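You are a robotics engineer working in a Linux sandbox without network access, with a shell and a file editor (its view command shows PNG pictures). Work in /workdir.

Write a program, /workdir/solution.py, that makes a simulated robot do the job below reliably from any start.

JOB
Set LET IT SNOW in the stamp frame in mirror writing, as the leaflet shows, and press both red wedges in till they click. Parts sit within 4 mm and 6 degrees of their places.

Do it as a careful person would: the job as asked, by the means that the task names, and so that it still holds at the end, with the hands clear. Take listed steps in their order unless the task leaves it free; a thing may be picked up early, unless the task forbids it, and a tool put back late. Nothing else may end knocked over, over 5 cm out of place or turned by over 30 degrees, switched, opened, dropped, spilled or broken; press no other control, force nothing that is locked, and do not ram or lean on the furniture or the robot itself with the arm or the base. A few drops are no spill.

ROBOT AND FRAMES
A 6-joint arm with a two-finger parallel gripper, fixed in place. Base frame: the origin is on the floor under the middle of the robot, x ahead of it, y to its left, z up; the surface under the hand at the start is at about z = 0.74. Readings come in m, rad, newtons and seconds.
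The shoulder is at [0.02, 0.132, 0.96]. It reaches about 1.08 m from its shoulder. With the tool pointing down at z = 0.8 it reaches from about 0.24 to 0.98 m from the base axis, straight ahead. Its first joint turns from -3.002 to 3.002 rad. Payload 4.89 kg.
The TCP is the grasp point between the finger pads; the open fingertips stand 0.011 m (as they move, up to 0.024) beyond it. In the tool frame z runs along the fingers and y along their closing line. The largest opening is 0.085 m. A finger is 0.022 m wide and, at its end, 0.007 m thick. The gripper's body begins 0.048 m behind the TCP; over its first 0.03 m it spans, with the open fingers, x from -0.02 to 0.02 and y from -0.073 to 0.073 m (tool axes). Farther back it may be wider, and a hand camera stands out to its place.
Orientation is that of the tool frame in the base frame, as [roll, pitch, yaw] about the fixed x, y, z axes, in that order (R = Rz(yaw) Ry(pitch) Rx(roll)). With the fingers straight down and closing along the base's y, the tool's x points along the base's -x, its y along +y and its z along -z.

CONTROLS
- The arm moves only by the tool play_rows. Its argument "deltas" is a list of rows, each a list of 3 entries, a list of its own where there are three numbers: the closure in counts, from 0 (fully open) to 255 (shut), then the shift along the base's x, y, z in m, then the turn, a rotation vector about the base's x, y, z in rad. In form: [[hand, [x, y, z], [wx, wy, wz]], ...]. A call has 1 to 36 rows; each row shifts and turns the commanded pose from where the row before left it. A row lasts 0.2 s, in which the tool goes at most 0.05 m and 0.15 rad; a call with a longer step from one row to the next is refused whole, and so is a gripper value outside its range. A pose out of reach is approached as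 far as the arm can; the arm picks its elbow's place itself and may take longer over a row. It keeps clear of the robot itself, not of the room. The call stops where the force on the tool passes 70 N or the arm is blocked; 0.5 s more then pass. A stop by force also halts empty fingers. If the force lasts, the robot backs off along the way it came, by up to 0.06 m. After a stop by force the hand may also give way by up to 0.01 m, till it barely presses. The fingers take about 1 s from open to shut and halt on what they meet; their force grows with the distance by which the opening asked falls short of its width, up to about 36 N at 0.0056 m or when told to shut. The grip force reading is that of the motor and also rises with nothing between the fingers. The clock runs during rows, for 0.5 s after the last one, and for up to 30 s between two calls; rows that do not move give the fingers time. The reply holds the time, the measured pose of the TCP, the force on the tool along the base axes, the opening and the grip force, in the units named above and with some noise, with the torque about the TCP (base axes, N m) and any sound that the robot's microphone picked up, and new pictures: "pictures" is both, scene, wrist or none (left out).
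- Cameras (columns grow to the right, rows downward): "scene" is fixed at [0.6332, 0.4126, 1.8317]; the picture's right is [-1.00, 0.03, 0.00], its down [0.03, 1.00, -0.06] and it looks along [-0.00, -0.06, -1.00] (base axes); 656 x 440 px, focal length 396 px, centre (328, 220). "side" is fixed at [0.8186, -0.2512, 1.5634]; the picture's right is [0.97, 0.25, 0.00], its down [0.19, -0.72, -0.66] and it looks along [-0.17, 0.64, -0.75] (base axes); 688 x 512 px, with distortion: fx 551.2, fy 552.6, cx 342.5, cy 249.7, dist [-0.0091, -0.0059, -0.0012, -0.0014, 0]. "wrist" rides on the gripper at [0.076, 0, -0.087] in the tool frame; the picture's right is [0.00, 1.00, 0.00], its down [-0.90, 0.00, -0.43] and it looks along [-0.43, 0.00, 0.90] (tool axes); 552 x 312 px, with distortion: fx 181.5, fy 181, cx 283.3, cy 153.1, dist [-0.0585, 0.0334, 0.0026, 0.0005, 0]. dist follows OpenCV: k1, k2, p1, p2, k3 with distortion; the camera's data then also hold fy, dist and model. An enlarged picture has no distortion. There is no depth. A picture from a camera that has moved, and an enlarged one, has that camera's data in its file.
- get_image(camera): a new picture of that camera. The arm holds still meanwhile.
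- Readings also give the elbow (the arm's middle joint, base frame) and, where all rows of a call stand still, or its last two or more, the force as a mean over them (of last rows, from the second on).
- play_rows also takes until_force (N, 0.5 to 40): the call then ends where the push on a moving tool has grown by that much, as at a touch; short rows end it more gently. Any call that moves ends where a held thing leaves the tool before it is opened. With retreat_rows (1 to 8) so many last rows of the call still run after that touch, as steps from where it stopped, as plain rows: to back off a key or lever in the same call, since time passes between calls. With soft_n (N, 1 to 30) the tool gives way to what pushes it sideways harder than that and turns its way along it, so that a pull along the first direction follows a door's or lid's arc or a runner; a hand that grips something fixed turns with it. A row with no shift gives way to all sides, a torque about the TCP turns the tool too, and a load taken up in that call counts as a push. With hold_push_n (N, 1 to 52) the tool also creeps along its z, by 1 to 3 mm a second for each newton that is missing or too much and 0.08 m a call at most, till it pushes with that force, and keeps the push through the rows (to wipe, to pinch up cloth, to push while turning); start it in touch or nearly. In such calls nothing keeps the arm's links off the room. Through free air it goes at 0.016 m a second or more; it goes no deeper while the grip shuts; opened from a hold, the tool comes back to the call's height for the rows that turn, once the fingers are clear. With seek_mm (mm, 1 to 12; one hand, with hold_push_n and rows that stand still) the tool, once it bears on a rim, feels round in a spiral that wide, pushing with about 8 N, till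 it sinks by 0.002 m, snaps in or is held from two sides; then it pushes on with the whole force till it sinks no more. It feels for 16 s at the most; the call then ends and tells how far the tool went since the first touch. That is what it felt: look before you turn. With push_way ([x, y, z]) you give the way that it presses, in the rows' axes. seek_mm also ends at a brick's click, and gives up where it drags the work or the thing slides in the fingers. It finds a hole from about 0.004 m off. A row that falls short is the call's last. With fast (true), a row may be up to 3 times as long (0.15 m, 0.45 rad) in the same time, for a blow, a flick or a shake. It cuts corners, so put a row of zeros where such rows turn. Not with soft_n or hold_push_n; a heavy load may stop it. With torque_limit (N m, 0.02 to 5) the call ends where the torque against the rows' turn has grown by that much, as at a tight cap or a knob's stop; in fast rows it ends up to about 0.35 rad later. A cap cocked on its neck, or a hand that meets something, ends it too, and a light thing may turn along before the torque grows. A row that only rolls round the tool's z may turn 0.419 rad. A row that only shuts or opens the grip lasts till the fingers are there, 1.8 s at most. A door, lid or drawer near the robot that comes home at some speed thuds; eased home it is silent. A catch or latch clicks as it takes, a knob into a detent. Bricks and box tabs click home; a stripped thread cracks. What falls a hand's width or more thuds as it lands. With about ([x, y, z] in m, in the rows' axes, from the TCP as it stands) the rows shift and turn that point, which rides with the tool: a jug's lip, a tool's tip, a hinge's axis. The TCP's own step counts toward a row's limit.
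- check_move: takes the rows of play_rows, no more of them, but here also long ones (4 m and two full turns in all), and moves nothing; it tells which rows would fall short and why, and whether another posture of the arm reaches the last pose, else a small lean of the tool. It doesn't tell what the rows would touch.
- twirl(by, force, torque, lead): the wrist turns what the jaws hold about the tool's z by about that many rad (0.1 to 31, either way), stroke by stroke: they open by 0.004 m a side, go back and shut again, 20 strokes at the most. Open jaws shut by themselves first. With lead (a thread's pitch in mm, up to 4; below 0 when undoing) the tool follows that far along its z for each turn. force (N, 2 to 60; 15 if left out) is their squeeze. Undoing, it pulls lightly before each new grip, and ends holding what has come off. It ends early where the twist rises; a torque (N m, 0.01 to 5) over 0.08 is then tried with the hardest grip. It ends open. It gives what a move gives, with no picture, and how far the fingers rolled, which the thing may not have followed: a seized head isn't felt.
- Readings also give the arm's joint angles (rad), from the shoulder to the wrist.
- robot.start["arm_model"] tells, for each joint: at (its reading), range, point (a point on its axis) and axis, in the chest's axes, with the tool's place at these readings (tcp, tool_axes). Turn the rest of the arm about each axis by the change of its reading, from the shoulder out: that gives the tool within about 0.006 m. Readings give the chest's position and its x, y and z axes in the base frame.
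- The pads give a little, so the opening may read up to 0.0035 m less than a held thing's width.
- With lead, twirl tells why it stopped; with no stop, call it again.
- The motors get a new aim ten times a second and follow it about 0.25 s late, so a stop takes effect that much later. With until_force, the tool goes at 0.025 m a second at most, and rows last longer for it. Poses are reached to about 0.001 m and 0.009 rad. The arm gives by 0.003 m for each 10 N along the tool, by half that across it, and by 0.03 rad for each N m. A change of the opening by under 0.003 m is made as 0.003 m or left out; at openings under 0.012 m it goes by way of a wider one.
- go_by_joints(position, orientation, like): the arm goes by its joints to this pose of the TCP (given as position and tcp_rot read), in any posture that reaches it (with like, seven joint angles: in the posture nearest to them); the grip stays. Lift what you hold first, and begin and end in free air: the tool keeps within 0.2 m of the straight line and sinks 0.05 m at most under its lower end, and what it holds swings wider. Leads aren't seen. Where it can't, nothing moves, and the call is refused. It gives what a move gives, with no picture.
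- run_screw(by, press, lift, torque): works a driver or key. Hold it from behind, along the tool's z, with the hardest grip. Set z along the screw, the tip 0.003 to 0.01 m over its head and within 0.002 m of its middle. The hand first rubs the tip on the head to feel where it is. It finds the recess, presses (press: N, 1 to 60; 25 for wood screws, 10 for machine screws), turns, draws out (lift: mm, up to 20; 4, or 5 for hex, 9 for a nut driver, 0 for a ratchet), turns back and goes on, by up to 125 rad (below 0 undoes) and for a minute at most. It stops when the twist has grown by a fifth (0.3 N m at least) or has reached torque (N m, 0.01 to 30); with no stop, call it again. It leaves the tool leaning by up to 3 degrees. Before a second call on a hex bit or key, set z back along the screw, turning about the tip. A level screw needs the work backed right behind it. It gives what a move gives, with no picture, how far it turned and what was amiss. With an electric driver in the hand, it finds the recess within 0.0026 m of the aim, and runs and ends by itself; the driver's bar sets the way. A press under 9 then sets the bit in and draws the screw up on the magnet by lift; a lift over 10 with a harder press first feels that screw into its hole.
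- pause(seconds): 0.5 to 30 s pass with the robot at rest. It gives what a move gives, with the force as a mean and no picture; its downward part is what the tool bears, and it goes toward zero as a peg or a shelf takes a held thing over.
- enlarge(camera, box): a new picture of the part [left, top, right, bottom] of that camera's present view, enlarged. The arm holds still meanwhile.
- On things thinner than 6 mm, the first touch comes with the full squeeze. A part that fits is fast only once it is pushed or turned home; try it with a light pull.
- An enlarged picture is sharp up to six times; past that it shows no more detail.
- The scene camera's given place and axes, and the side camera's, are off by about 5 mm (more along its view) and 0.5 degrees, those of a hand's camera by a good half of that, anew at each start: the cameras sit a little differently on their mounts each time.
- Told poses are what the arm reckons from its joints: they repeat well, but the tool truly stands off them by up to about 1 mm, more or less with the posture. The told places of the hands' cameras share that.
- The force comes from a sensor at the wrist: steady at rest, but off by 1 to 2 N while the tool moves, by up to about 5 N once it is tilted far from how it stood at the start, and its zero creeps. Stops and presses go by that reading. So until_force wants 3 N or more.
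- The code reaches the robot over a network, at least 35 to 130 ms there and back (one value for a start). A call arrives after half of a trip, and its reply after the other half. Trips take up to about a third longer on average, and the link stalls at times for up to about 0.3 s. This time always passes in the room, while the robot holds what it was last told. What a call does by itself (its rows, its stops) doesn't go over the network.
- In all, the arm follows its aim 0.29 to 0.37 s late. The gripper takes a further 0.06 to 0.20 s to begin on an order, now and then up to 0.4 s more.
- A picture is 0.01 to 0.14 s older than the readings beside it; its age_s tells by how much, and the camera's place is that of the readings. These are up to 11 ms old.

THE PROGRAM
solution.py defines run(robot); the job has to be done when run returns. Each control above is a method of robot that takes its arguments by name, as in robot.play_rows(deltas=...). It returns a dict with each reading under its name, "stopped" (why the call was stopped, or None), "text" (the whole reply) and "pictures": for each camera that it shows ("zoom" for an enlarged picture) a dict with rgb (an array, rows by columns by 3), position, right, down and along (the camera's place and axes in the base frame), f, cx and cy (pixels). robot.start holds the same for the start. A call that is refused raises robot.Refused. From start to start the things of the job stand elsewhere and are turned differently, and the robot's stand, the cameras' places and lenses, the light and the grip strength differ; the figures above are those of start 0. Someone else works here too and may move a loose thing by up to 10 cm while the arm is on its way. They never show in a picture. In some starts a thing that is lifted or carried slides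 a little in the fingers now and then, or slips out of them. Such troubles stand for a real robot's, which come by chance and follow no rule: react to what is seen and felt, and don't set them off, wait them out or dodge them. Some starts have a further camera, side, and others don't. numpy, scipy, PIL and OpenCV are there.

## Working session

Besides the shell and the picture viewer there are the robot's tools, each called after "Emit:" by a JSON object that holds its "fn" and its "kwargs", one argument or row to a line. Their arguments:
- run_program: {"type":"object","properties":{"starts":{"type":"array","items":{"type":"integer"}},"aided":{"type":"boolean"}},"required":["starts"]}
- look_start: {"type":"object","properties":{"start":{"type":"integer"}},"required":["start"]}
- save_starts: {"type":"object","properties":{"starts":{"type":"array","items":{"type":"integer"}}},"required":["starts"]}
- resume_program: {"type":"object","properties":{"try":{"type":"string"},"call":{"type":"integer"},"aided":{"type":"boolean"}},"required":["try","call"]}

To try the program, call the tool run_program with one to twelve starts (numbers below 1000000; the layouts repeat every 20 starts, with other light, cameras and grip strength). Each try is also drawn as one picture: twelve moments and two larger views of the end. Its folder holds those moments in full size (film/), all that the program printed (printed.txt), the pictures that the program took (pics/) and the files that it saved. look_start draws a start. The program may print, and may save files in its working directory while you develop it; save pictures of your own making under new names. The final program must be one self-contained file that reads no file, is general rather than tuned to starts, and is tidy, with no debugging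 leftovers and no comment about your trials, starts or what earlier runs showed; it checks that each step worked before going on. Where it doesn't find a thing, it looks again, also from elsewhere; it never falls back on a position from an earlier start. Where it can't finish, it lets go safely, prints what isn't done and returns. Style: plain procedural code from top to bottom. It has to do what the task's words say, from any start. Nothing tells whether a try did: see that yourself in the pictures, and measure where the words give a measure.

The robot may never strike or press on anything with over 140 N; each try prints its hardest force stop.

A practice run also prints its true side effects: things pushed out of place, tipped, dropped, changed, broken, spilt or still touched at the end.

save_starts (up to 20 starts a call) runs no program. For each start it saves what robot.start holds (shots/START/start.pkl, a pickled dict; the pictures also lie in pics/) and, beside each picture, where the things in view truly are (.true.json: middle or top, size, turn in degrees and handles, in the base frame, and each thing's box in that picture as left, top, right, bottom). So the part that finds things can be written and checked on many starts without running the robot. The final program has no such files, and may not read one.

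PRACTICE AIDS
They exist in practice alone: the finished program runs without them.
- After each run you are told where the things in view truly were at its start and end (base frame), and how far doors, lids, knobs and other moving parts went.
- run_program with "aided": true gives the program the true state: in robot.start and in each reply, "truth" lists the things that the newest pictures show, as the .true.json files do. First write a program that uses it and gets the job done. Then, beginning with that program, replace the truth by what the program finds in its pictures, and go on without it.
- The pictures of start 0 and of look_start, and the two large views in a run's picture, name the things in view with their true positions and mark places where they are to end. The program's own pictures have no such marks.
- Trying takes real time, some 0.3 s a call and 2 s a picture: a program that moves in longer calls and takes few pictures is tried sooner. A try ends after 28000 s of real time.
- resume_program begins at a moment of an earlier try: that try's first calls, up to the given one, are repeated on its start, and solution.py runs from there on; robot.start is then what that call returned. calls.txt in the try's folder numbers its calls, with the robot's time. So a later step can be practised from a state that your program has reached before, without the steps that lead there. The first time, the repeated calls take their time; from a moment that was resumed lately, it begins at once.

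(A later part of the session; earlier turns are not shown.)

```bash
cd /workdir && ls && wc -l src/*.py && cat build.py && cat src/a_models.py src/b_fit.py
```

```text
build.py
data
dbg.py
dev.py
drop.py
e1.py
e2.py
e3.py
e4.py
e5.py
e6.py
e7.py
e8.py
e9.py
ed.py
explib.py
mont.py
mount1.pkl
o1.txt
o2.txt
pics
pre6.py
runs
shots
show.py
solution.py
src
src_v1
start0
t1.py
t10.py
t11.py
t12.py
t13.py
t2.py
t3.py
t4.py
t5.py
t6.py
t7.py
t8.py
t9.py
trace.txt
v1.py
v2.py
v3.py
v4.py
v5.py
x1.py
x2.py
x3.py
x4.py
  200 src/a_models.py
  171 src/b_fit.py
  209 src/c_find.py
   74 src/d_stray.py
  144 src/e_arm.py
   48 src/f_look.py
  254 src/g_bench.py
  209 src/h_grasp.py
  136 src/i_set.py
   82 src/z_run.py
 1527 total
import glob,sys
files=sorted(glob.glob('/workdir/src/[a-y]_*.py'))
if len(sys.argv)>1 and sys.argv[1]=='final': files+=['/workdir/src/z_run.py']
else: files+=sys.argv[1:]
open('/workdir/solution.py','w').write(''.join(open(f).read() for f in files))
"""Sets LET IT SNOW in the stamp frame in mirror writing and presses both wedges home.

Poses are 4 x 4 matrices in the base frame, in metres.  The origin of a part is the middle of its
body; the origin of the frame is the middle of its floor, with the red marks on the -y side.
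"""
from functools import cache
from itertools import product
from types import SimpleNamespace

import cv2
import numpy as np
from scipy.optimize import least_squares
from scipy.spatial.transform import Rotation

MM = 0.001
DEG = np.pi / 180
X, Y, Z = np.eye(3)


# ---------------------------------------------------------------- geometry

def pose(position=(0, 0, 0), rotvec=(0, 0, 0)):
    matrix = np.eye(4)
    matrix[:3, :3] = Rotation.from_rotvec(rotvec).as_matrix()
    matrix[:3, 3] = position
    return matrix


def inverse(matrix):
    return np.linalg.inv(matrix)


def carry(matrix, points):
    return np.asarray(points) @ matrix[:3, :3].T + matrix[:3, 3]


def shifted(matrix, shift):
    return pose(shift) @ matrix


def turned(matrix, rotvec, pivot=None):
    """The pose turned about the base's axes, round its own origin or round a pivot."""
    pivot = matrix[:3, 3] if pivot is None else pivot
    return pose(pivot, rotvec) @ pose(-pivot) @ matrix


def rotvec_between(start, end):
    return Rotation.from_matrix(end[:3, :3] @ start[:3, :3].T).as_rotvec()


def apart(first, second):
    """The level distance between two poses."""
    return np.linalg.norm(first[:2, 3] - second[:2, 3])


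def heading(vector):
    return np.arctan2(vector[1], vector[0])


def level(angle):
    return np.array([np.cos(angle), np.sin(angle), 0.0])


def wrap(angle):
    return (angle + np.pi) % (2 * np.pi) - np.pi


def unit(vector):
    return vector / np.maximum(np.linalg.norm(vector, axis=-1, keepdims=True), 1e-12)


def solid(rings, middle=(0, 0, 0)):
    """A convex body through level rectangles, each given as (z, half x, half y) in mm."""
    signs = np.array([[1, 1], [-1, 1], [-1, -1], [1, -1]])
    corners = np.array([[[*(sign * ring[1:]), ring[0]] for sign in signs] for ring in np.array(rings, float)])
    corners = (corners + middle) * MM
    bands = [[unit(np.cross(low[(k + 1) % 4] - low[k], high[k] - low[k])) for k in range(4)]
             for low, high in zip(corners, corners[1:])]
    faces = [[-Z] * 4] + bands + [[Z] * 4]
    edges = [(ring[k], ring[(k + 1) % 4], faces[i][k], faces[i + 1][k])
             for i, ring in enumerate(corners) for k in range(4)]
    edges += [(corners[i][k], corners[i + 1][k], band[k - 1], band[k])
              for i, band in enumerate(bands) for k in range(4)]
    normals = np.array([-Z, Z] + [normal for band in bands for normal in band])
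    corners = corners.reshape(-1, 3)
    return SimpleNamespace(corners=corners, edges=edges, normals=normals, offsets=(corners @ normals.T).max(0))


def box(x, y, z):
    """A box over three (low, high) ranges in mm."""
    half = np.ptp(x) / 2, np.ptp(y) / 2
    return solid([(z[0], *half), (z[1], *half)], (np.mean(x), np.mean(y), 0))


def outline(half_x, half_y, z, middle=(0, 0)):
    """The four edges of a level rectangle in mm that is seen from above."""
    return [(a, b, Z, Z) for a, b, _, _ in solid([(z, half_x, half_y), (z + 1, half_x, half_y)], (*middle, 0)).edges[:4]]


def model(solids, edges, spacing):
    """Points spread along the edges, with the solids that may hide them."""
    rows = []
    for a, b, first, second in edges:
        length = np.linalg.norm(b - a)
        count = int(round(length / spacing))
        rows += [(a + (b - a) * (k + 0.5) / count, (b - a) / count * 0.35, first, second) for k in range(count)]
    points, spans, first, second = np.array(rows).transpose(1, 0, 2)
    return SimpleNamespace(solids=solids, points=points, spans=spans, first=first, second=second)


def solids_model(solids, spacing):
    return model(solids, [edge for body in solids for edge in body.edges], spacing)


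def part_model(rings, spacing=4 * MM):
    shape = solids_model([solid(rings)], spacing)
    shape.half = shape.solids[0].corners.max(0)
    return shape


def thing(shape, where):
    return SimpleNamespace(shape=shape, pose=where)


def extent(shape, where):
    """Half the size of a part along the axes in which its pose is given."""
    return np.abs(where[:3, :3]) @ shape.half


def lowest(things):
    return min(carry(one.pose, one.shape.points)[:, 2].min() for one in things)


def gap(things, others):
    """About how far the things are from the others; below zero where they overlap."""
    least = 1.0
    for pair in product(things, others):
        for one, other in (pair, pair[::-1]):
            points = carry(inverse(other.pose) @ one.pose, one.shape.points)
            least = min([least] + [(points @ body.normals.T - body.offsets).max(1).min() for body in other.shape.solids])
    return least


# ---------------------------------------------------------------- the things of the job

TABLE = 0.74
WORK_RADIUS = 0.55
FLOOR = 6 * MM
WALL = 12 * MM
INSIDE_X, INSIDE_Y = 73.2 * MM, 57 * MM
POCKET_X = 36 * MM
TRAY_FLOOR, TRAY_RIM = 4.8 * MM, 12 * MM
RELIEF = 2.5 * MM

STAMP = part_model([(-12.5, 10.5, 13.5), (-11, 12, 15), (11.9, 12, 15), (12.5, 11.4, 14.4)])
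BLANK = part_model([(-12, 10.5, 13.5), (-10.5, 12, 15), (11.4, 12, 15), (12, 11.4, 14.4)])
BAR = part_model([(-7.5, 71.2, 7.7), (-6.2, 72.5, 9), (7.5, 72.5, 9)], 6 * MM)
WEDGE = part_model([(-12, 15.5, 5.4), (-4, 18, 8), (11, 18, 8), (12, 17, 7)], 3 * MM)

WALLS = [box((-85, 85), (57, 69), (0, 12)), box((-85, 85), (-69, -57), (0, 12)),
         box((-85, -73.2), (-69, 69), (0, 12)), box((73.2, 85), (-69, 69), (0, 12))]
RIBS = [box((x - 2.5, x + 2.5), (-57, -51), (0, 12)) for x in (-57, -15, 15, 57)]
FRAME = model(WALLS + RIBS, outline(85, 69, 11.7) + outline(73.2, 57, 11.7) + outline(73.2, 57, 0) + outline(85, 69, 0)
              + outline(12, 3, 12.2, (-36, -63)) + outline(12, 3, 12.2, (36, -63)), 6 * MM)

# Colours relative to the table's, as logarithms of red / green, green / blue and brightness, with their spreads.
WOOD = (0.14, 0.18, 0.1), (0.05, 0.06, 0.4)
BARE = (0, 0, 0), (0.04, 0.04, 0.4)
GREY = (0.03, -0.02, 0.0), (0.035, 0.04, 0.3)
BROWN = (0.31, 0.24, -0.6), (0.08, 0.08, 0.4)
RED = (1.0, 0.07, -0.5), (0.35, 0.15, 0.7)
BLACK = (0.02, -0.03, -0.7), (0.06, 0.06, 0.2)
TIMBER = (0.24, 0.34, -0.1), (0.06, 0.06, 0.5)
PAPER_SPREAD = (0.012, 0.016, 0.07)


def snowflake():
    arms = [level((90 + 60 * k) * DEG) for k in range(6)]
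    twigs = [[5.6 * arm, 5.6 * arm + 3.3 * level(heading(arm) + side * 45 * DEG)] for arm in arms for side in (1, -1)]
    return [np.array(line)[:, :2] for line in [[0 * arm, 8.7 * arm] for arm in arms] + twigs]


HALF_S = np.array([(0, 0), (3.5, 1.2), (5.6, 4.5), (3.5, 7.8), (0, 9), (-4.5, 7)])

# The mirrored signs on the stamps: the width of the stroke and its lines, in mm.
SIGNS = {
    "L": (4, [[(5, 9), (5, -9), (-5.5, -9)]]),
    "E": (4, [[(-5, 9), (5, 9), (5, -9), (-5, -9)], [(5, 0), (-3, 0)]]),
    "T": (4, [[(-6, 9), (6, 9)], [(0, 9), (0, -9)]]),
    "I": (4, [[(0, 9), (0, -9)]]),
    "S": (4, [HALF_S, -HALF_S]),
    "N": (4, [[(-6, 9), (-6, -9), (6, 9), (6, -9)]]),
    "O": (4, [[level(angle)[:2] * (6.5, 9) for angle in np.linspace(0, 2 * np.pi, 25)]]),
    "W": (3.2, [[(-8.2, 9.5), (-4.3, -8.5), (0, 3.7), (4.3, -8.5), (8.2, 9.5)]]),
    "snowflake": (1.8, snowflake()),
}
ONE_WAY_UP = ("L", "E", "T", "W")

# The rows as seen from above with the red marks nearest, from left to right.
ROWS = [["T", "I", "blank", "T", "E", "L"], ["snowflake", "W", "O", "N", "S", "snowflake"]]


# ---------------------------------------------------------------- pictures

def make_view(picture, camera_pose, table_colour=1.0):
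    """A picture without distortion, with its camera's pose and with colours relative to the table's."""
    rgb = (cv2.GaussianBlur(picture["rgb"].astype(np.float32), (0, 0), 0.7) + 10) / table_colour
    return SimpleNamespace(rgb=rgb, pose=camera_pose, f=picture["f"], hand=[],
                           centre=np.array([picture["cx"], picture["cy"]]), size=np.array(rgb.shape[1::-1]))


def told_pose(picture):
    matrix = pose(picture["position"])
    axes = np.column_stack([picture["right"], picture["down"], picture["along"]])
    matrix[:3, :3] = Rotation.from_matrix(axes).as_matrix()
    return matrix


def project(view, points):
    local = (np.asarray(points) - view.pose[:3, 3]) @ view.pose[:3, :3]
    return view.centre + view.f * local[..., :2] / np.maximum(local[..., 2:], 0.01)


def onto_plane(view, pixels, height):
    flat = (np.asarray(pixels, float) - view.centre) / view.f
    rays = np.concatenate([flat, np.ones_like(flat[..., :1])], -1) @ view.pose[:3, :3].T
    return view.pose[:3, 3] + rays * (height - view.pose[2, 3]) / np.minimum(rays[..., 2:], -0.2)


def in_picture(view, pixels, border=0):
    return ((pixels >= border) & (pixels < view.size - border)).all(-1)


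def sample(image, pixels):
    """The image's values at a two-dimensional grid of pixels."""
    return cv2.remap(image, (pixels - 0.5).astype(np.float32), None, cv2.INTER_LINEAR, borderMode=cv2.BORDER_REPLICATE)


def rectified(view, plane, half, cell):
    """What the view shows of a plane round its origin; rows follow the plane's y and columns its x."""
    x, y = ((np.arange(count) - (count - 1) / 2) * cell for count in np.rint(2 * np.asarray(half) / cell).astype(int))
    return sample(view.rgb, project(view, carry(plane, np.dstack([*np.meshgrid(x, y), np.zeros((len(y), len(x)))]))))


def pixel_size(view, point):
    return max((point - view.pose[:3, 3]) @ view.pose[:3, 2], 0.01) / view.f


def hidden(view, points, things, margin):
    """Which points the things hide from the camera, when grown by the margin."""
    result = np.zeros(len(points), bool)
    for one in things:
        local = carry(inverse(one.pose), np.vstack([view.pose[:3, 3], points]))
        for body in one.shape.solids:
            room = body.offsets + margin - local[1:] @ body.normals.T
            rate = (local[0] - local[1:]) @ body.normals.T
            rate[np.abs(rate) < 1e-9] = 1e-9
            enter = np.where(rate < 0, room / rate, 0).max(1)
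            leave = np.where(rate > 0, room / rate, 1).min(1)
            result |= np.maximum(enter, 0) < np.minimum(leave, 1)
    return result


# ---------------------------------------------------------------- fitting a shape to the edges in a picture

CONTRASTS = np.float32([[1 / 3, 1 / 3, 1 / 3], [1.5, -1.5, 0], [0, 1.5, -1.5]]).T
STEP = 0.5


def edge_profiles(view, shape, where, reach, blockers):
    """For each visible edge point: its pixel, the way across the edge, and the contrast along that way."""
    points = carry(where, shape.points)
    sight = unit(view.pose[:3, 3] - points) @ where[:3, :3]
    first, second = (sight * shape.first).sum(1) > 0.03, (sight * shape.second).sum(1) > 0.03
    pixels = project(view, points)
    spans = project(view, points + shape.spans @ where[:3, :3].T) - pixels
    keep = (first | second) & in_picture(view, pixels, 3) & (np.linalg.norm(spans, axis=1) > 0.4)
    keep &= ~hidden(view, points, [thing(shape, where)], -0.4 * MM) & ~hidden(view, points, [*view.hand, *blockers], 0.5 * MM)
    if keep.sum() < 8:
        return None
    pixels, spans = pixels[keep], spans[keep]
    across = unit(spans[:, ::-1] * [1, -1])
    half = int((reach / pixel_size(view, where[:3, 3]) + 2) / STEP)
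    offsets = np.arange(-half - 1, half + 2) * STEP
    line = pixels[:, None] + across[:, None] * offsets[:, None]
    rgb = np.mean([sample(view.rgb, line + spans[:, None] * along) for along in np.linspace(-1, 1, 5)], 0)
    around = cv2.GaussianBlur(rgb, (0, 1), 6 / STEP, borderType=cv2.BORDER_REPLICATE)[:, 1:-1]
    slope = np.linalg.norm((rgb[:, 2:] - rgb[:, :-2]) / around @ CONTRASTS, axis=2) / (2 * STEP)
    return SimpleNamespace(view=view, points=shape.points[keep], pixels=pixels, across=across, half=half,
                           slope=slope, rim=(first != second)[keep])


def edge_offsets(edges, spread):
    """The offset in pixels of the likeliest edge at each point, and how clear it is (0 to 1)."""
    slope = edges.slope
    peaks = (slope[:, 1:-1] >= slope[:, :-2]) & (slope[:, 1:-1] > slope[:, 2:])
    offsets = np.arange(1 - edges.half, edges.half) * STEP
    clear = slope[:, 1:-1] ** 2 / (slope[:, 1:-1] ** 2 + 0.02 ** 2)
    best = (peaks * clear * slope[:, 1:-1] ** 0.3 * np.exp(-0.5 * (offsets / spread) ** 2)).argmax(1)
    rows = np.arange(len(slope))
    before, at, after = slope[rows, best], slope[rows, best + 1], slope[rows, best + 2]
    fine = np.clip(0.5 * (before - after) / np.minimum(before - 2 * at + after, -1e-9), -0.5, 0.5)
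    return offsets[best] + fine * STEP, (clear * peaks)[rows, best]


def displaced(where, twist):
    return shifted(turned(where, twist[3:]), twist[:3])


def edge_rates(edges, where, freedoms):
    """How many pixels each edge point moves across its edge for each freedom."""
    moved = [project(edges.view, carry(displaced(where, 0.01 * twist), edges.points)) for twist in freedoms]
    return np.stack([((pixels - edges.pixels) * edges.across).sum(1) * 100 for pixels in moved], 1)


def shift_freedom(vector):
    return np.r_[vector, 0, 0, 0]


def turn_freedom(rotvec):
    return np.r_[0, 0, 0, rotvec]


def search(view, shape, where, freedoms, counts, blockers=()):
    """The best pose on a grid that reaches as far as each freedom's length to both sides."""
    freedoms = np.array(freedoms)
    radius = np.linalg.norm(shape.points, axis=1).max()
    reach = np.linalg.norm(np.linalg.norm(freedoms * [1, 1, 1, radius, radius, radius], axis=1))
    edges = edge_profiles(view, shape, where, 1.3 * reach, blockers)
    if edges is None:
        return where
    rates = edge_rates(edges, where, freedoms) / STEP
    blur = max(1.0, 0.7 * max(np.abs(rates[:, k]).mean() / (counts[k] // 2) for k in range(len(counts))))
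    contrast = (edges.slope / (edges.slope + 0.05)).astype(np.float32)
    contrast = cv2.GaussianBlur(contrast, (0, 1), blur) - cv2.GaussianBlur(contrast, (0, 1), 4 * blur + 6)
    grid = np.array(list(product(*[np.linspace(-1, 1, count) for count in counts])), np.float32)
    index = np.clip(np.rint(grid @ rates.T.astype(np.float32)).astype(int) + edges.half, 0, 2 * edges.half)
    scores = contrast[np.arange(len(rates)), index].sum(1)
    return displaced(where, grid[scores.argmax()] @ freedoms)


def refine(views, shape, where, freedoms, blockers=()):
    """The pose drawn onto the nearest edges, and the share of the shape's rim that lies on one."""
    freedoms = np.array(freedoms)
    for tolerance in np.array([1.0, 0.7, 0.5, 0.35, 0.35]) * MM:
        rates, misses, weights, rim = [], [], [], []
        for view in views:
            edges = edge_profiles(view, shape, where, 3 * tolerance, blockers)
            if edges is not None:
                size = pixel_size(view, where[:3, 3])
                spread = max(tolerance / size, 1.0)
                offsets, clear = edge_offsets(edges, spread)
                rates.append(edge_rates(edges, where, freedoms) / spread)
                misses.append(offsets / spread)
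                weights.append(clear / (1 + (offsets / spread) ** 4))
                rim.append(edges.rim | ~edges.rim.any())
        if not rates:
            return where, 0.0
        rates, misses, weights, rim = (np.concatenate(part) for part in (rates, misses, weights, rim))
        normal = rates.T @ (rates * weights[:, None]) + 0.5 * np.eye(len(freedoms))
        where = displaced(where, np.linalg.solve(normal, rates.T @ (weights * misses)) @ freedoms)
    return where, float(weights[rim].mean())


FREE = [shift_freedom(axis * 2 * MM) for axis in (X, Y, Z)] + [turn_freedom(axis * 3 * DEG) for axis in (X, Y, Z)]


def resting(slide, spin, rise=0.0):
    """The freedoms of a thing that lies on something."""
    freedoms = [shift_freedom(X * slide), shift_freedom(Y * slide), turn_freedom(Z * spin)]
    return freedoms + [shift_freedom(Z * rise)] if rise else freedoms
```

```bash
cd /workdir && cat src/c_find.py src/d_stray.py src/e_arm.py
```

```text
# ---------------------------------------------------------------- finding things in a picture

TINTS = np.float32([[1, -1, 0], [0, 1, -1], [1 / 3, 1 / 3, 1 / 3]]).T
CELL = 2 * MM
SIGN_CELL = 0.5 * MM
HALF_TURN = pose(rotvec=Z * np.pi)

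QUARTER_TURNS = [pose(rotvec=rotvec) for rotvec in Rotation.create_group("O").as_rotvec()]
UPRIGHT = np.eye(4)
ON_FRONT, ON_FLANK, ON_HEAD = pose(rotvec=X * np.pi / 2), pose(rotvec=Y * np.pi / 2), pose(rotvec=X * np.pi)

# For each family of parts: its shape, its colour, and the ways in which it usually lies and in which it may fall.
FAMILIES = {
    "stamp": (STAMP, WOOD, [UPRIGHT], [ON_FLANK, ON_FRONT, ON_HEAD]),
    "blank": (BLANK, GREY, [UPRIGHT], [ON_FRONT]),
    "bar": (BAR, BROWN, [UPRIGHT], [ON_FRONT]),
    "wedge": (WEDGE, RED, [ON_FRONT, UPRIGHT], [ON_FLANK, ON_HEAD]),
}


def likeness(rgb, colour):
    """How well each pixel has the colour, from 0 to 1."""
    miss = (((np.log(rgb) @ TINTS - np.float32(colour[0])) / np.float32(colour[1])) ** 2).sum(-1)
    return 1 / (1 + (miss / 5) ** 2)


def colour_share(view, plane, half, colour, blockers=()):
    """How much of what can be seen of a rectangle has the colour."""
    points = carry(plane, [(x * half[0], y * half[1], 0) for x, y in product(np.linspace(-0.9, 0.9, 13), repeat=2)])
    match = likeness(sample(view.rgb, project(view, points)[None]), colour)[0]
    shown = ~hidden(view, points, [*view.hand, *blockers], -1.5 * MM)
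    return float(match[shown].sum() / max(shown.sum(), 10))


def rectangles(view, middle, radius, half, colour, least):
    """The poses of level rectangles of this size and colour round the middle, the clearest first."""
    reach = radius + np.hypot(*half[:2]) + 3 * CELL
    rgb = cv2.resize(rectified(view, pose(middle), (reach, reach), CELL / 2), None, fx=0.5, fy=0.5, interpolation=cv2.INTER_AREA)
    layers = np.dstack([cv2.GaussianBlur(np.log(rgb) @ CONTRASTS, (0, 0), 0.7), likeness(rgb, colour)])
    centre, size = (len(rgb) - 1) / 2, rgb.shape[:2]
    cells = np.rint(np.asarray(half[:2]) / CELL).astype(int)
    best, yaws = np.zeros(size, np.float32), np.zeros(size)
    for yaw in range(0, 180, 6 if half[0] < 30 * MM else 3):
        warp = cv2.getRotationMatrix2D((centre, centre), yaw, 1)
        first, second, third, match = cv2.split(cv2.warpAffine(layers, warp, size))
        score = 0
        for axis, kernel in enumerate([(1, 2 * cells[1] - 1), (2 * cells[0] - 1, 1)]):
            slope = np.sqrt(sum(cv2.Sobel(layer, -1, 1 - axis, axis, ksize=1) ** 2 for layer in (first, second, third)))
            edge, inside = cv2.blur(slope / (slope + 0.06), kernel), cv2.blur(match, kernel)
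            for side in (1, -1):
                score += np.sqrt(np.abs(np.roll(edge, side * cells[axis], 1 - axis) ** 2
                                        * np.roll(inside, side * (cells[axis] - 1), 1 - axis)))
        score = cv2.warpAffine(score / 4, warp, size, flags=cv2.WARP_INVERSE_MAP | cv2.INTER_LINEAR)
        yaws[score > best] = yaw * DEG
        best = np.maximum(best, score)
    rows, columns = np.nonzero((best > least) & (best == cv2.dilate(best, np.ones((7, 7)))))
    found = sorted(zip(best[rows, columns], (columns - centre) * CELL, (rows - centre) * CELL, yaws[rows, columns]), reverse=True)
    return [pose(middle + [x, y, 0], Z * yaw) for _, x, y, yaw in found if np.hypot(x, y) < radius]


def sign_picture(width, lines):
    canvas = np.zeros((224, 176), np.uint8)
    for line in lines:
        cv2.polylines(canvas, [np.int32(np.array(line) * 8 + (88, 112))], False, 255, int(width * 8))
    return cv2.GaussianBlur(cv2.resize(canvas, (44, 56), interpolation=cv2.INTER_AREA).astype(np.float32), (0, 0), 1)


SIGN_PICTURES = {name: sign_picture(*sign) for name, sign in SIGNS.items()}


def read_sign(view, where):
    """How well the sign on a stamp can be read, its name, and the stamp's pose with the sign upright."""
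    face = where @ pose(Z * (STAMP.half[2] + 0.7 * RELIEF))
    readings = []
    for turn in (UPRIGHT, HALF_TURN):
        ink = np.clip(np.log(rectified(view, face @ turn, (12 * MM, 15 * MM), SIGN_CELL)) @ np.float32([1, -2, 1]), 0.1, 0.7)
        readings += [(float(cv2.matchTemplate(ink, picture, cv2.TM_CCOEFF_NORMED).max()), name, where @ turn)
                     for name, picture in SIGN_PICTURES.items() if ink.max() > 0.3]
    return max(readings, key=lambda reading: reading[0], default=(0.0, "stamp", where))


def spill(view, part, colours, blockers):
    """The share of the part's surroundings, just outside its rim, that has one of the colours."""
    ring = carry(part.pose, part.shape.points + np.sign(part.shape.points) * 3 * MM)
    match = np.max([likeness(sample(view.rgb, project(view, ring)[None]), colour)[0] for colour in colours], 0)
    beyond = 2 * ring - view.pose[:3, 3]
    outside = ~hidden(view, beyond, [part], 1.5 * MM)
    return float(match[outside & ~hidden(view, beyond, blockers, 1.5 * MM)].sum() / max(outside.sum(), 1))


def judged(view, family, where, edge_score, blockers):
    """The part at this pose, scored by its edges, its sign or colour, and its surroundings."""
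    shape, colour = FAMILIES[family][:2]
    part = SimpleNamespace(name=family, family=family, shape=shape, pose=where)
    sight = unit(view.pose[:3, 3] - where[:3, 3]) @ where[:3, :3]
    if family == "stamp" and sight[2] > 0.35:
        share, part.name, part.pose = read_sign(view, where)
    else:
        face = max(QUARTER_TURNS, key=lambda turn: turn[:3, 2] @ sight)
        half = extent(shape, inverse(face))
        share = colour_share(view, where @ face @ pose(Z * half[2]), half[:2] - 2 * MM, colour, blockers)
    alone = 1 - spill(view, part, [TIMBER] if family == "blank" else [TIMBER, colour], blockers)
    seen = in_picture(view, project(view, carry(where, shape.points))).mean()
    part.score = float(edge_score * min(1, share / 0.8) * min(1, alone / 0.9) * seen)
    return part


def fit_part(view, family, foot, stance, blockers):
    """The part that stands in this stance about on this foot."""
    shape, _, usual, _ = FAMILIES[family]
    where = foot @ pose(Z * extent(shape, stance)[2]) @ stance
    where = search(view, shape, where, resting(6 * MM, 6 * DEG), (13, 13, 7), blockers)
    where, score = refine([view], shape, where, resting(2 * MM, 2 * DEG), blockers)
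    return judged(view, family, where, score if any(stance is one for one in usual) else 0.87 * score, blockers)


def best_fit(view, family, foot, stances, blockers):
    """The likeliest part about on this foot, in any of the stances and any quarter turn."""
    fits = [fit_part(view, family, foot @ pose(rotvec=Z * k * np.pi / 2), stance, blockers)
            for stance in stances for k in range(2 if abs(stance[2, 2]) > 0.5 else 4)]
    return max(fits, key=lambda part: part.score)


def find_parts(view, middle, radius, family, stances, leaflet, blockers):
    """The parts of a family that lie round the middle and at its height, the surest first."""
    shape, colour = FAMILIES[family][:2]
    parts = []
    for stance in stances:
        half = extent(shape, stance)
        tops = rectangles(view, middle + Z * 2 * half[2], radius, half, colour, 0.3)
        feet = [shifted(top, -Z * 2 * half[2]) for top in tops]
        feet = [foot for foot in feet if not hidden(view, foot[None, :3, 3], leaflet, 8 * MM)[0]]
        parts += [best_fit(view, family, foot, [stance], blockers) for foot in feet[:30]]
    kept = []
    for part in sorted(parts, key=lambda part: -part.score):
        if part.score > 0.1 and not any(covers(other, part.pose[:3, 3], 5 * MM) for other in kept + blockers):
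            kept.append(part)
    return kept


def covers(part, point, margin):
    return (np.abs(carry(inverse(part.pose), point)) < part.shape.half + margin).all(-1)


def contents(frame, seats):
    return [thing(seat.shape, frame @ seat.filled) for seat in seats if seat.filled is not None]


def fit_frame(view, where, seats):
    """How red the frame's marks are about at this pose, how well its edges fit, and the pose that fits best."""
    where = search(view, FRAME, where, resting(15 * MM, 3 * DEG), (21, 21, 7), contents(where, seats))
    freedoms = resting(2 * MM, 2 * DEG) + [shift_freedom(view.pose[:3, 2] * 0.02)]
    where, score = refine([view], FRAME, where, freedoms, contents(where, seats))
    marks = [colour_share(view, where @ pose([x, -63 * MM, WALL]), (9 * MM, 2 * MM), RED) for x in (-POCKET_X, POCKET_X)]
    return np.mean(marks), score, where


def find_frame(view, middle, radius, seats):
    """The frame's pose, or None."""
    for top in rectangles(view, np.r_[middle[:2], TABLE + FLOOR + WALL], radius, (85 * MM, 69 * MM), BLACK, 0.15)[:5]:
        fits = [fit_frame(view, top @ pose(-Z * WALL) @ turn, seats) for turn in (UPRIGHT, HALF_TURN)]
        marks, score, where = max(fits, key=lambda fit: fit[0] * fit[1])
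        if score > 0.45 and marks > 0.4:
            return where
    return None


def find_leaflet(view, middle):
    """The space that the leaflet takes up, as a list of one thing, or of none."""
    away = heading(middle - FIRST_AXIS)
    behind = np.log(rectified(view, pose(middle + 0.28 * level(away), Z * away), (0.06, 0.12), CELL)).reshape(-1, 3) @ TINTS
    colour = np.median(behind[behind[:, 2] >= np.percentile(behind[:, 2], 75)], 0)
    paper = likeness(cv2.blur(rectified(view, pose(middle), (WORK_RADIUS, WORK_RADIUS), CELL), (3, 3)), (colour, PAPER_SPREAD)) > 0.5
    paper = cv2.morphologyEx(np.uint8(paper), cv2.MORPH_OPEN, np.ones((3, 3)))
    paper = cv2.morphologyEx(paper, cv2.MORPH_CLOSE, np.ones((7, 7)))
    outlines = cv2.findContours(paper, cv2.RETR_EXTERNAL, cv2.CHAIN_APPROX_SIMPLE)[0]
    hull = max((cv2.convexHull(points) for points in outlines), key=cv2.contourArea, default=None)
    if hull is None or not 0.025 < cv2.contourArea(hull) * CELL ** 2 < 0.35:
        return []
    corners = (hull[:, 0] - (len(paper) - 1) / 2) * CELL + middle[:2]
    feet = []
    for yaw in away + np.arange(-135, -45) * DEG:
        along, back = (corners @ pose(rotvec=Z * yaw)[:2, :2]).T
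        front = along[back < back.min() + 10 * MM]
        feet.append((np.ptp(front), pose(Z * TABLE, Z * yaw) @ pose([(front.min() + front.max()) / 2, back.min(), 0])))
    width = max(width for width, _ in feet)
    widest = [foot for span, foot in feet if span > width - 10 * MM]
    half = 215 + abs(width / 2 / MM - 210)
    sheet = solids_model([box((-half, half), (0, 100), (0, 310))], 15 * MM)
    return [thing(sheet, widest[len(widest) // 2] @ pose(rotvec=-X * 30 * DEG))]


def find_trays(view, middle):
    """The rims of the trays."""
    rgb = cv2.blur(rectified(view, pose(middle + Z * TRAY_RIM), (WORK_RADIUS, WORK_RADIUS), CELL), (3, 3))
    tinted = (rgb[..., 0] < 0.85 * rgb[..., 1:].max(2)) & (rgb.max(2) < 1.3)
    hues = [cv2.morphologyEx(np.uint8(tinted & (rgb.argmax(2) == hue)), cv2.MORPH_OPEN, np.ones((3, 3))) for hue in (1, 2)]
    trays = []
    for points in [points for hue in hues for points in cv2.findContours(hue, cv2.RETR_EXTERNAL, cv2.CHAIN_APPROX_SIMPLE)[0]]:
        centre, size, yaw = cv2.minAreaRect(points)
        x, y = np.array(size) * CELL / MM / 2
        if min(x, y) > 90 and max(x, y) < 170:
            rim = solids_model([box(*spans, (0, TRAY_RIM / MM)) for side in (1, -1) for spans in
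                                [((-x, x), (side * (y - 6), side * y)), ((side * (x - 6), side * x), (-y, y))]], 10 * MM)
            rim.half = np.array([x, y, 50]) * MM
            trays.append(thing(rim, pose(middle + np.r_[np.array(centre) - (len(rgb) - 1) / 2, 0] * CELL, Z * yaw * DEG)))
    return trays


# ---------------------------------------------------------------- finding a part that may lie in any way

def edge_field(view, blur):
    """The edges in a picture as complex numbers: their clearness, at twice the angle of the way across them."""
    layers = np.log(view.rgb) @ CONTRASTS
    field = ((cv2.Sobel(layers, -1, 1, 0) + 1j * cv2.Sobel(layers, -1, 0, 1)) ** 2).sum(2) / 64
    field /= np.abs(field) + 0.015 ** 2
    return (cv2.GaussianBlur(field.real, (0, 0), blur) + 1j * cv2.GaussianBlur(field.imag, (0, 0), blur)) * blur ** 0.5


def lookup(image, pixels):
    return image[tuple(np.clip(pixels[..., 1 - axis].astype(int), 0, image.shape[axis] - 1) for axis in (0, 1))]


def block_scores(view, block, places, turns, colours, blur):
    """How well a plain block fits the picture in each of many poses."""
    points = places[:, None] + block.points @ turns.transpose(0, 2, 1)
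    pixels = project(view, points)
    spans = (project(view, points + block.spans @ turns.transpose(0, 2, 1)) - pixels) @ [1, 1j]
    camera = np.einsum("ni,nij->nj", view.pose[:3, 3] - places, turns)
    shown = np.any([camera @ side.T > (block.points * side).sum(1) for side in (block.first, block.second)], 0)
    field = edge_field(view, blur / pixel_size(view, places[0]))
    edges = -(lookup(field, pixels) * spans.conj() ** 2).real / (np.abs(spans) ** 2 + 0.1)
    inside = lookup(np.max([likeness(view.rgb, colour) for colour in colours], 0), 0.75 * pixels + 0.25 * pixels.mean(1)[:, None])
    return (edges * shown).sum(1) / shown.sum(1) * (0.2 + inside.mean(1))


def find_stray(views, guess, floor, known, random):
    """The part that best fits all the views, in any pose near the guess and clear of the known parts."""
    shape, colour = FAMILIES[guess.family][:2]
    block = solids_model([box(*np.outer(shape.half / MM, (-1, 1)))], shape.half.max() / 2 if shape is not BAR else 15 * MM)
    colours = [colour, RED] if shape is STAMP else [colour]
    swing = 1 / np.sqrt(shape.half @ shape.half - shape.half ** 2)

    def scores(places, turns, blur):
        clear = places[:, 2] - np.abs(turns[:, 2]) @ shape.half > floor - 3 * MM
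        for one in known:
            clear &= ~covers(one, places, 0.7 * shape.half.min())
        return clear * np.mean([block_scores(view, block, places, turns, colours, blur) for view in views], 0)

    def scattered(turns, spread):
        return turns @ Rotation.from_rotvec(random.normal(size=(len(turns), 3)) * swing * spread).as_matrix()

    places = np.r_[guess.pose[:2, 3], floor] + random.uniform((-40, -40, 6), (40, 40, 46), (200000, 3)) * MM
    tint = np.min([lookup(cv2.blur(np.max([likeness(view.rgb, one) for one in colours], 0), (21, 21)), project(view, places))
                   for view in views], 0)
    for one in known:
        tint *= ~covers(one, places, 0.7 * shape.half.min())
    places = places[np.argsort(-np.minimum(tint, 0.7) * random.uniform(0.3, 1, len(tint)))[:30000]]
    turns = scattered(np.tile(guess.pose[:3, :3], (len(places), 1, 1)), 20 * MM)
    best = np.argsort(-scores(places, turns, 2.5 * MM))[:300]
    places, turns = places[best], turns[best]
    for spread in np.geomspace(2.5, 0.4, 14) * MM:
        places, turns = np.repeat(places, 24, 0), np.repeat(turns, 24, 0)
        moved = np.arange(len(places)) % 24 > 0
        places[moved] += random.normal(size=(moved.sum(), 3)) * spread
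        turns[moved] = scattered(turns[moved], spread)
        merit = scores(places, turns, max(spread, 0.6 * MM)).reshape(-1, 24)
        best = np.argsort(-merit.max(1))[:len(merit) * 4 // 5]
        best = 24 * best + merit.argmax(1)[best]
        places, turns = places[best], turns[best]
    fits = []
    alike = [turn for turn in QUARTER_TURNS if np.abs(extent(shape, turn) - shape.half).max() < 2 * MM]
    for place, rotation in zip(places[:3], turns):
        for turn in alike:
            where = pose(place, Rotation.from_matrix(rotation).as_rotvec()) @ turn
            where, score = refine(views, shape, where, FREE, known)
            seen = [judged(view, guess.family, where, score, known) for view in views]
            part = max(seen, key=lambda one: (one.name != one.family, one.score))
            part.score = np.mean([one.score for one in seen]) * (1 if part.name != part.family or shape is not STAMP else 0.9)
            fits.append(part)
    return max(fits, key=lambda part: part.score)


# ---------------------------------------------------------------- moving the arm

FIRST_AXIS = np.array([0.06, 0.0, 0.96])
WRIST_OFFSET, WRIST_LINK, HAND_LENGTH, ARM_LENGTH = 0.133, 0.1, 0.242, 0.8
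WRIST_LIMIT = 2.95
BODY_RADIUS, NEAREST_RADIUS = 0.4, 0.3


class Setback(Exception):
    """A step did not go as it should."""


def downward(position, yaw, lean=(0, 0, 0)):
    """The tool's pose with the fingers down and its x along the yaw, then leaned."""
    return pose(position, lean) @ pose(rotvec=Z * yaw) @ pose(rotvec=X * np.pi)


def lean_of(tool):
    return unit(np.cross(-Z, tool[:3, 2])) * np.arccos(np.clip(-tool[2, 2], -1, 1))


def radius_of(position):
    return np.linalg.norm((position - FIRST_AXIS)[:2])


def neutral_yaw(position):
    """The tool's yaw at which the last joint stands in the middle of its range."""
    return heading(position - FIRST_AXIS) - np.arcsin(WRIST_OFFSET / radius_of(position)) + np.pi


def wrist_angle(tool):
    return wrap(neutral_yaw(tool[:3, 3]) - heading(turned(tool, -lean_of(tool))[:3, 0]))


def reachable(tool):
    wrist = carry(tool, -Z * HAND_LENGTH)
    if radius_of(wrist) < 1.5 * WRIST_OFFSET:
        return False
    side = level(neutral_yaw(wrist) - np.pi / 2)
    stretch = np.linalg.norm(wrist - WRIST_OFFSET * side - WRIST_LINK * unit(np.cross(tool[:3, 2], side)) - FIRST_AXIS)
    return 0.18 < stretch < ARM_LENGTH and abs(wrist_angle(tool)) < WRIST_LIMIT - np.linalg.norm(lean_of(tool))


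def between(start, goal, count):
    """Poses along the straight line, wide of the robot's body and with the last joint in its range."""
    first, last = (np.r_[tool[:3, 3], wrist_angle(tool), lean_of(tool)] for tool in (start, goal))
    nearest = min(BODY_RADIUS, radius_of(first[:3]), radius_of(last[:3]))
    poses = []
    for state in np.linspace(first, last, count + 1):
        position = state[:3] + level(heading(state[:3] - FIRST_AXIS)) * max(nearest - radius_of(state[:3]), 0)
        poses.append(downward(position, neutral_yaw(position) - state[3], state[4:]))
    return poses


def path(start, goal, step):
    """The poses after the start, no more than the step and one row's turn apart."""
    coarse = between(start, goal, 12)
    rows = max(max(np.linalg.norm((b - a)[:3, 3]) / step, np.linalg.norm(rotvec_between(a, b)) / 0.13)
               for a, b in zip(coarse, coarse[1:]))
    return between(start, goal, int(12 * rows) + 1)[1:]


def take_readings(arm, reply):
    arm.reply = reply
    arm.tool = pose(reply["position"], Rotation.from_euler("xyz", reply["tcp_rot"]).as_rotvec())


def play(arm, poses, **options):
    """Runs through the poses and tells whether the arm got to the last one."""
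    for first in range(0, len(poses), 36):
        chunk = poses[first:first + 36]
        rows = [[arm.closure, (goal - start)[:3, 3].tolist(), rotvec_between(start, goal).tolist()]
                for start, goal in zip([arm.aim] + chunk, chunk)]
        take_readings(arm, arm.robot.play_rows(deltas=rows, **options))
        miss = np.r_[(arm.tool - chunk[-1])[:3, 3], rotvec_between(chunk[-1], arm.tool)]
        arrived = not arm.reply["stopped"] and np.linalg.norm(miss[:3]) < 4 * MM
        # The aim is drawn towards the measured pose, so that the two never drift apart.
        arm.aim = displaced(chunk[-1], miss / 4) if arrived else arm.tool
        if arm.held:
            arm.held.part.pose = arm.tool @ arm.held.grip
        if arm.held and arm.reply["grip_width"] < 8 * MM:
            name, arm.held = arm.held.part.name, None
            raise Setback(f"the {name} slipped out of the fingers")
        if not arrived:
            return False
    return True


def move(arm, goal, step=0.04):
    """Goes to the goal through free air."""
    if not play(arm, path(arm.aim, goal, step)):
        raise Setback(f"the arm did not get where it was sent ({arm.reply['stopped']})")


def nudge(arm, shift):
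    move(arm, shifted(arm.aim, shift), step=12 * MM)


def feel(arm, goal, force=3.5, step=1.2 * MM):
    """Goes slowly towards the goal and tells whether something stopped the hand."""
    return not play(arm, path(arm.aim, goal, step), until_force=force)


# ---------------------------------------------------------------- the hand

WIDE_OPEN = 85 * MM
CAMERA_BODY = solids_model([box((62, 102), (-16, 16), (-120, -78))], 8 * MM)


def fingertip(opening):
    """How far the fingertips stand beyond the TCP."""
    return np.interp(opening / MM, [0, 10, 18, 28, 35, 45, 65, 85], [24.2, 24.7, 24.6, 24, 23.1, 21.9, 17.9, 11.1]) * MM


@cache
def gripper_shape(opening_mm):
    tip, inner = fingertip(opening_mm * MM) / MM, opening_mm / 2
    solids = [box((-52, 52), (-48, 48), (-190, -70)), box((-20, 20), (-inner - 35, inner + 35), (-78, -48))]
    for side in (1, -1):
        solids += [box((-11, 11), (side * inner, side * (inner + thickness)), span) for thickness, span in
                   [(7, (tip - 6, tip)), (13.5, (tip - 38, tip - 6)), (30, (-48, tip - 38))]]
    return solids_model(solids, 4 * MM)


def gripper(tool, opening):
    return thing(gripper_shape(round(opening / MM)), tool)


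def hand(tool, opening):
    return [gripper(tool, opening), thing(CAMERA_BODY, tool)]


def load(arm, tool):
    return [thing(arm.held.shape, tool @ arm.held.grip)] if arm.held else []


def set_opening(arm, opening):
    """Drives the fingers to an opening; at zero they shut with their whole force."""
    closure = int(np.clip(round((85.4 * MM - opening) / (0.334 * MM)), 0, 255))
    if closure != arm.closure:
        arm.closure = closure
        play(arm, [arm.aim] * 3)
```

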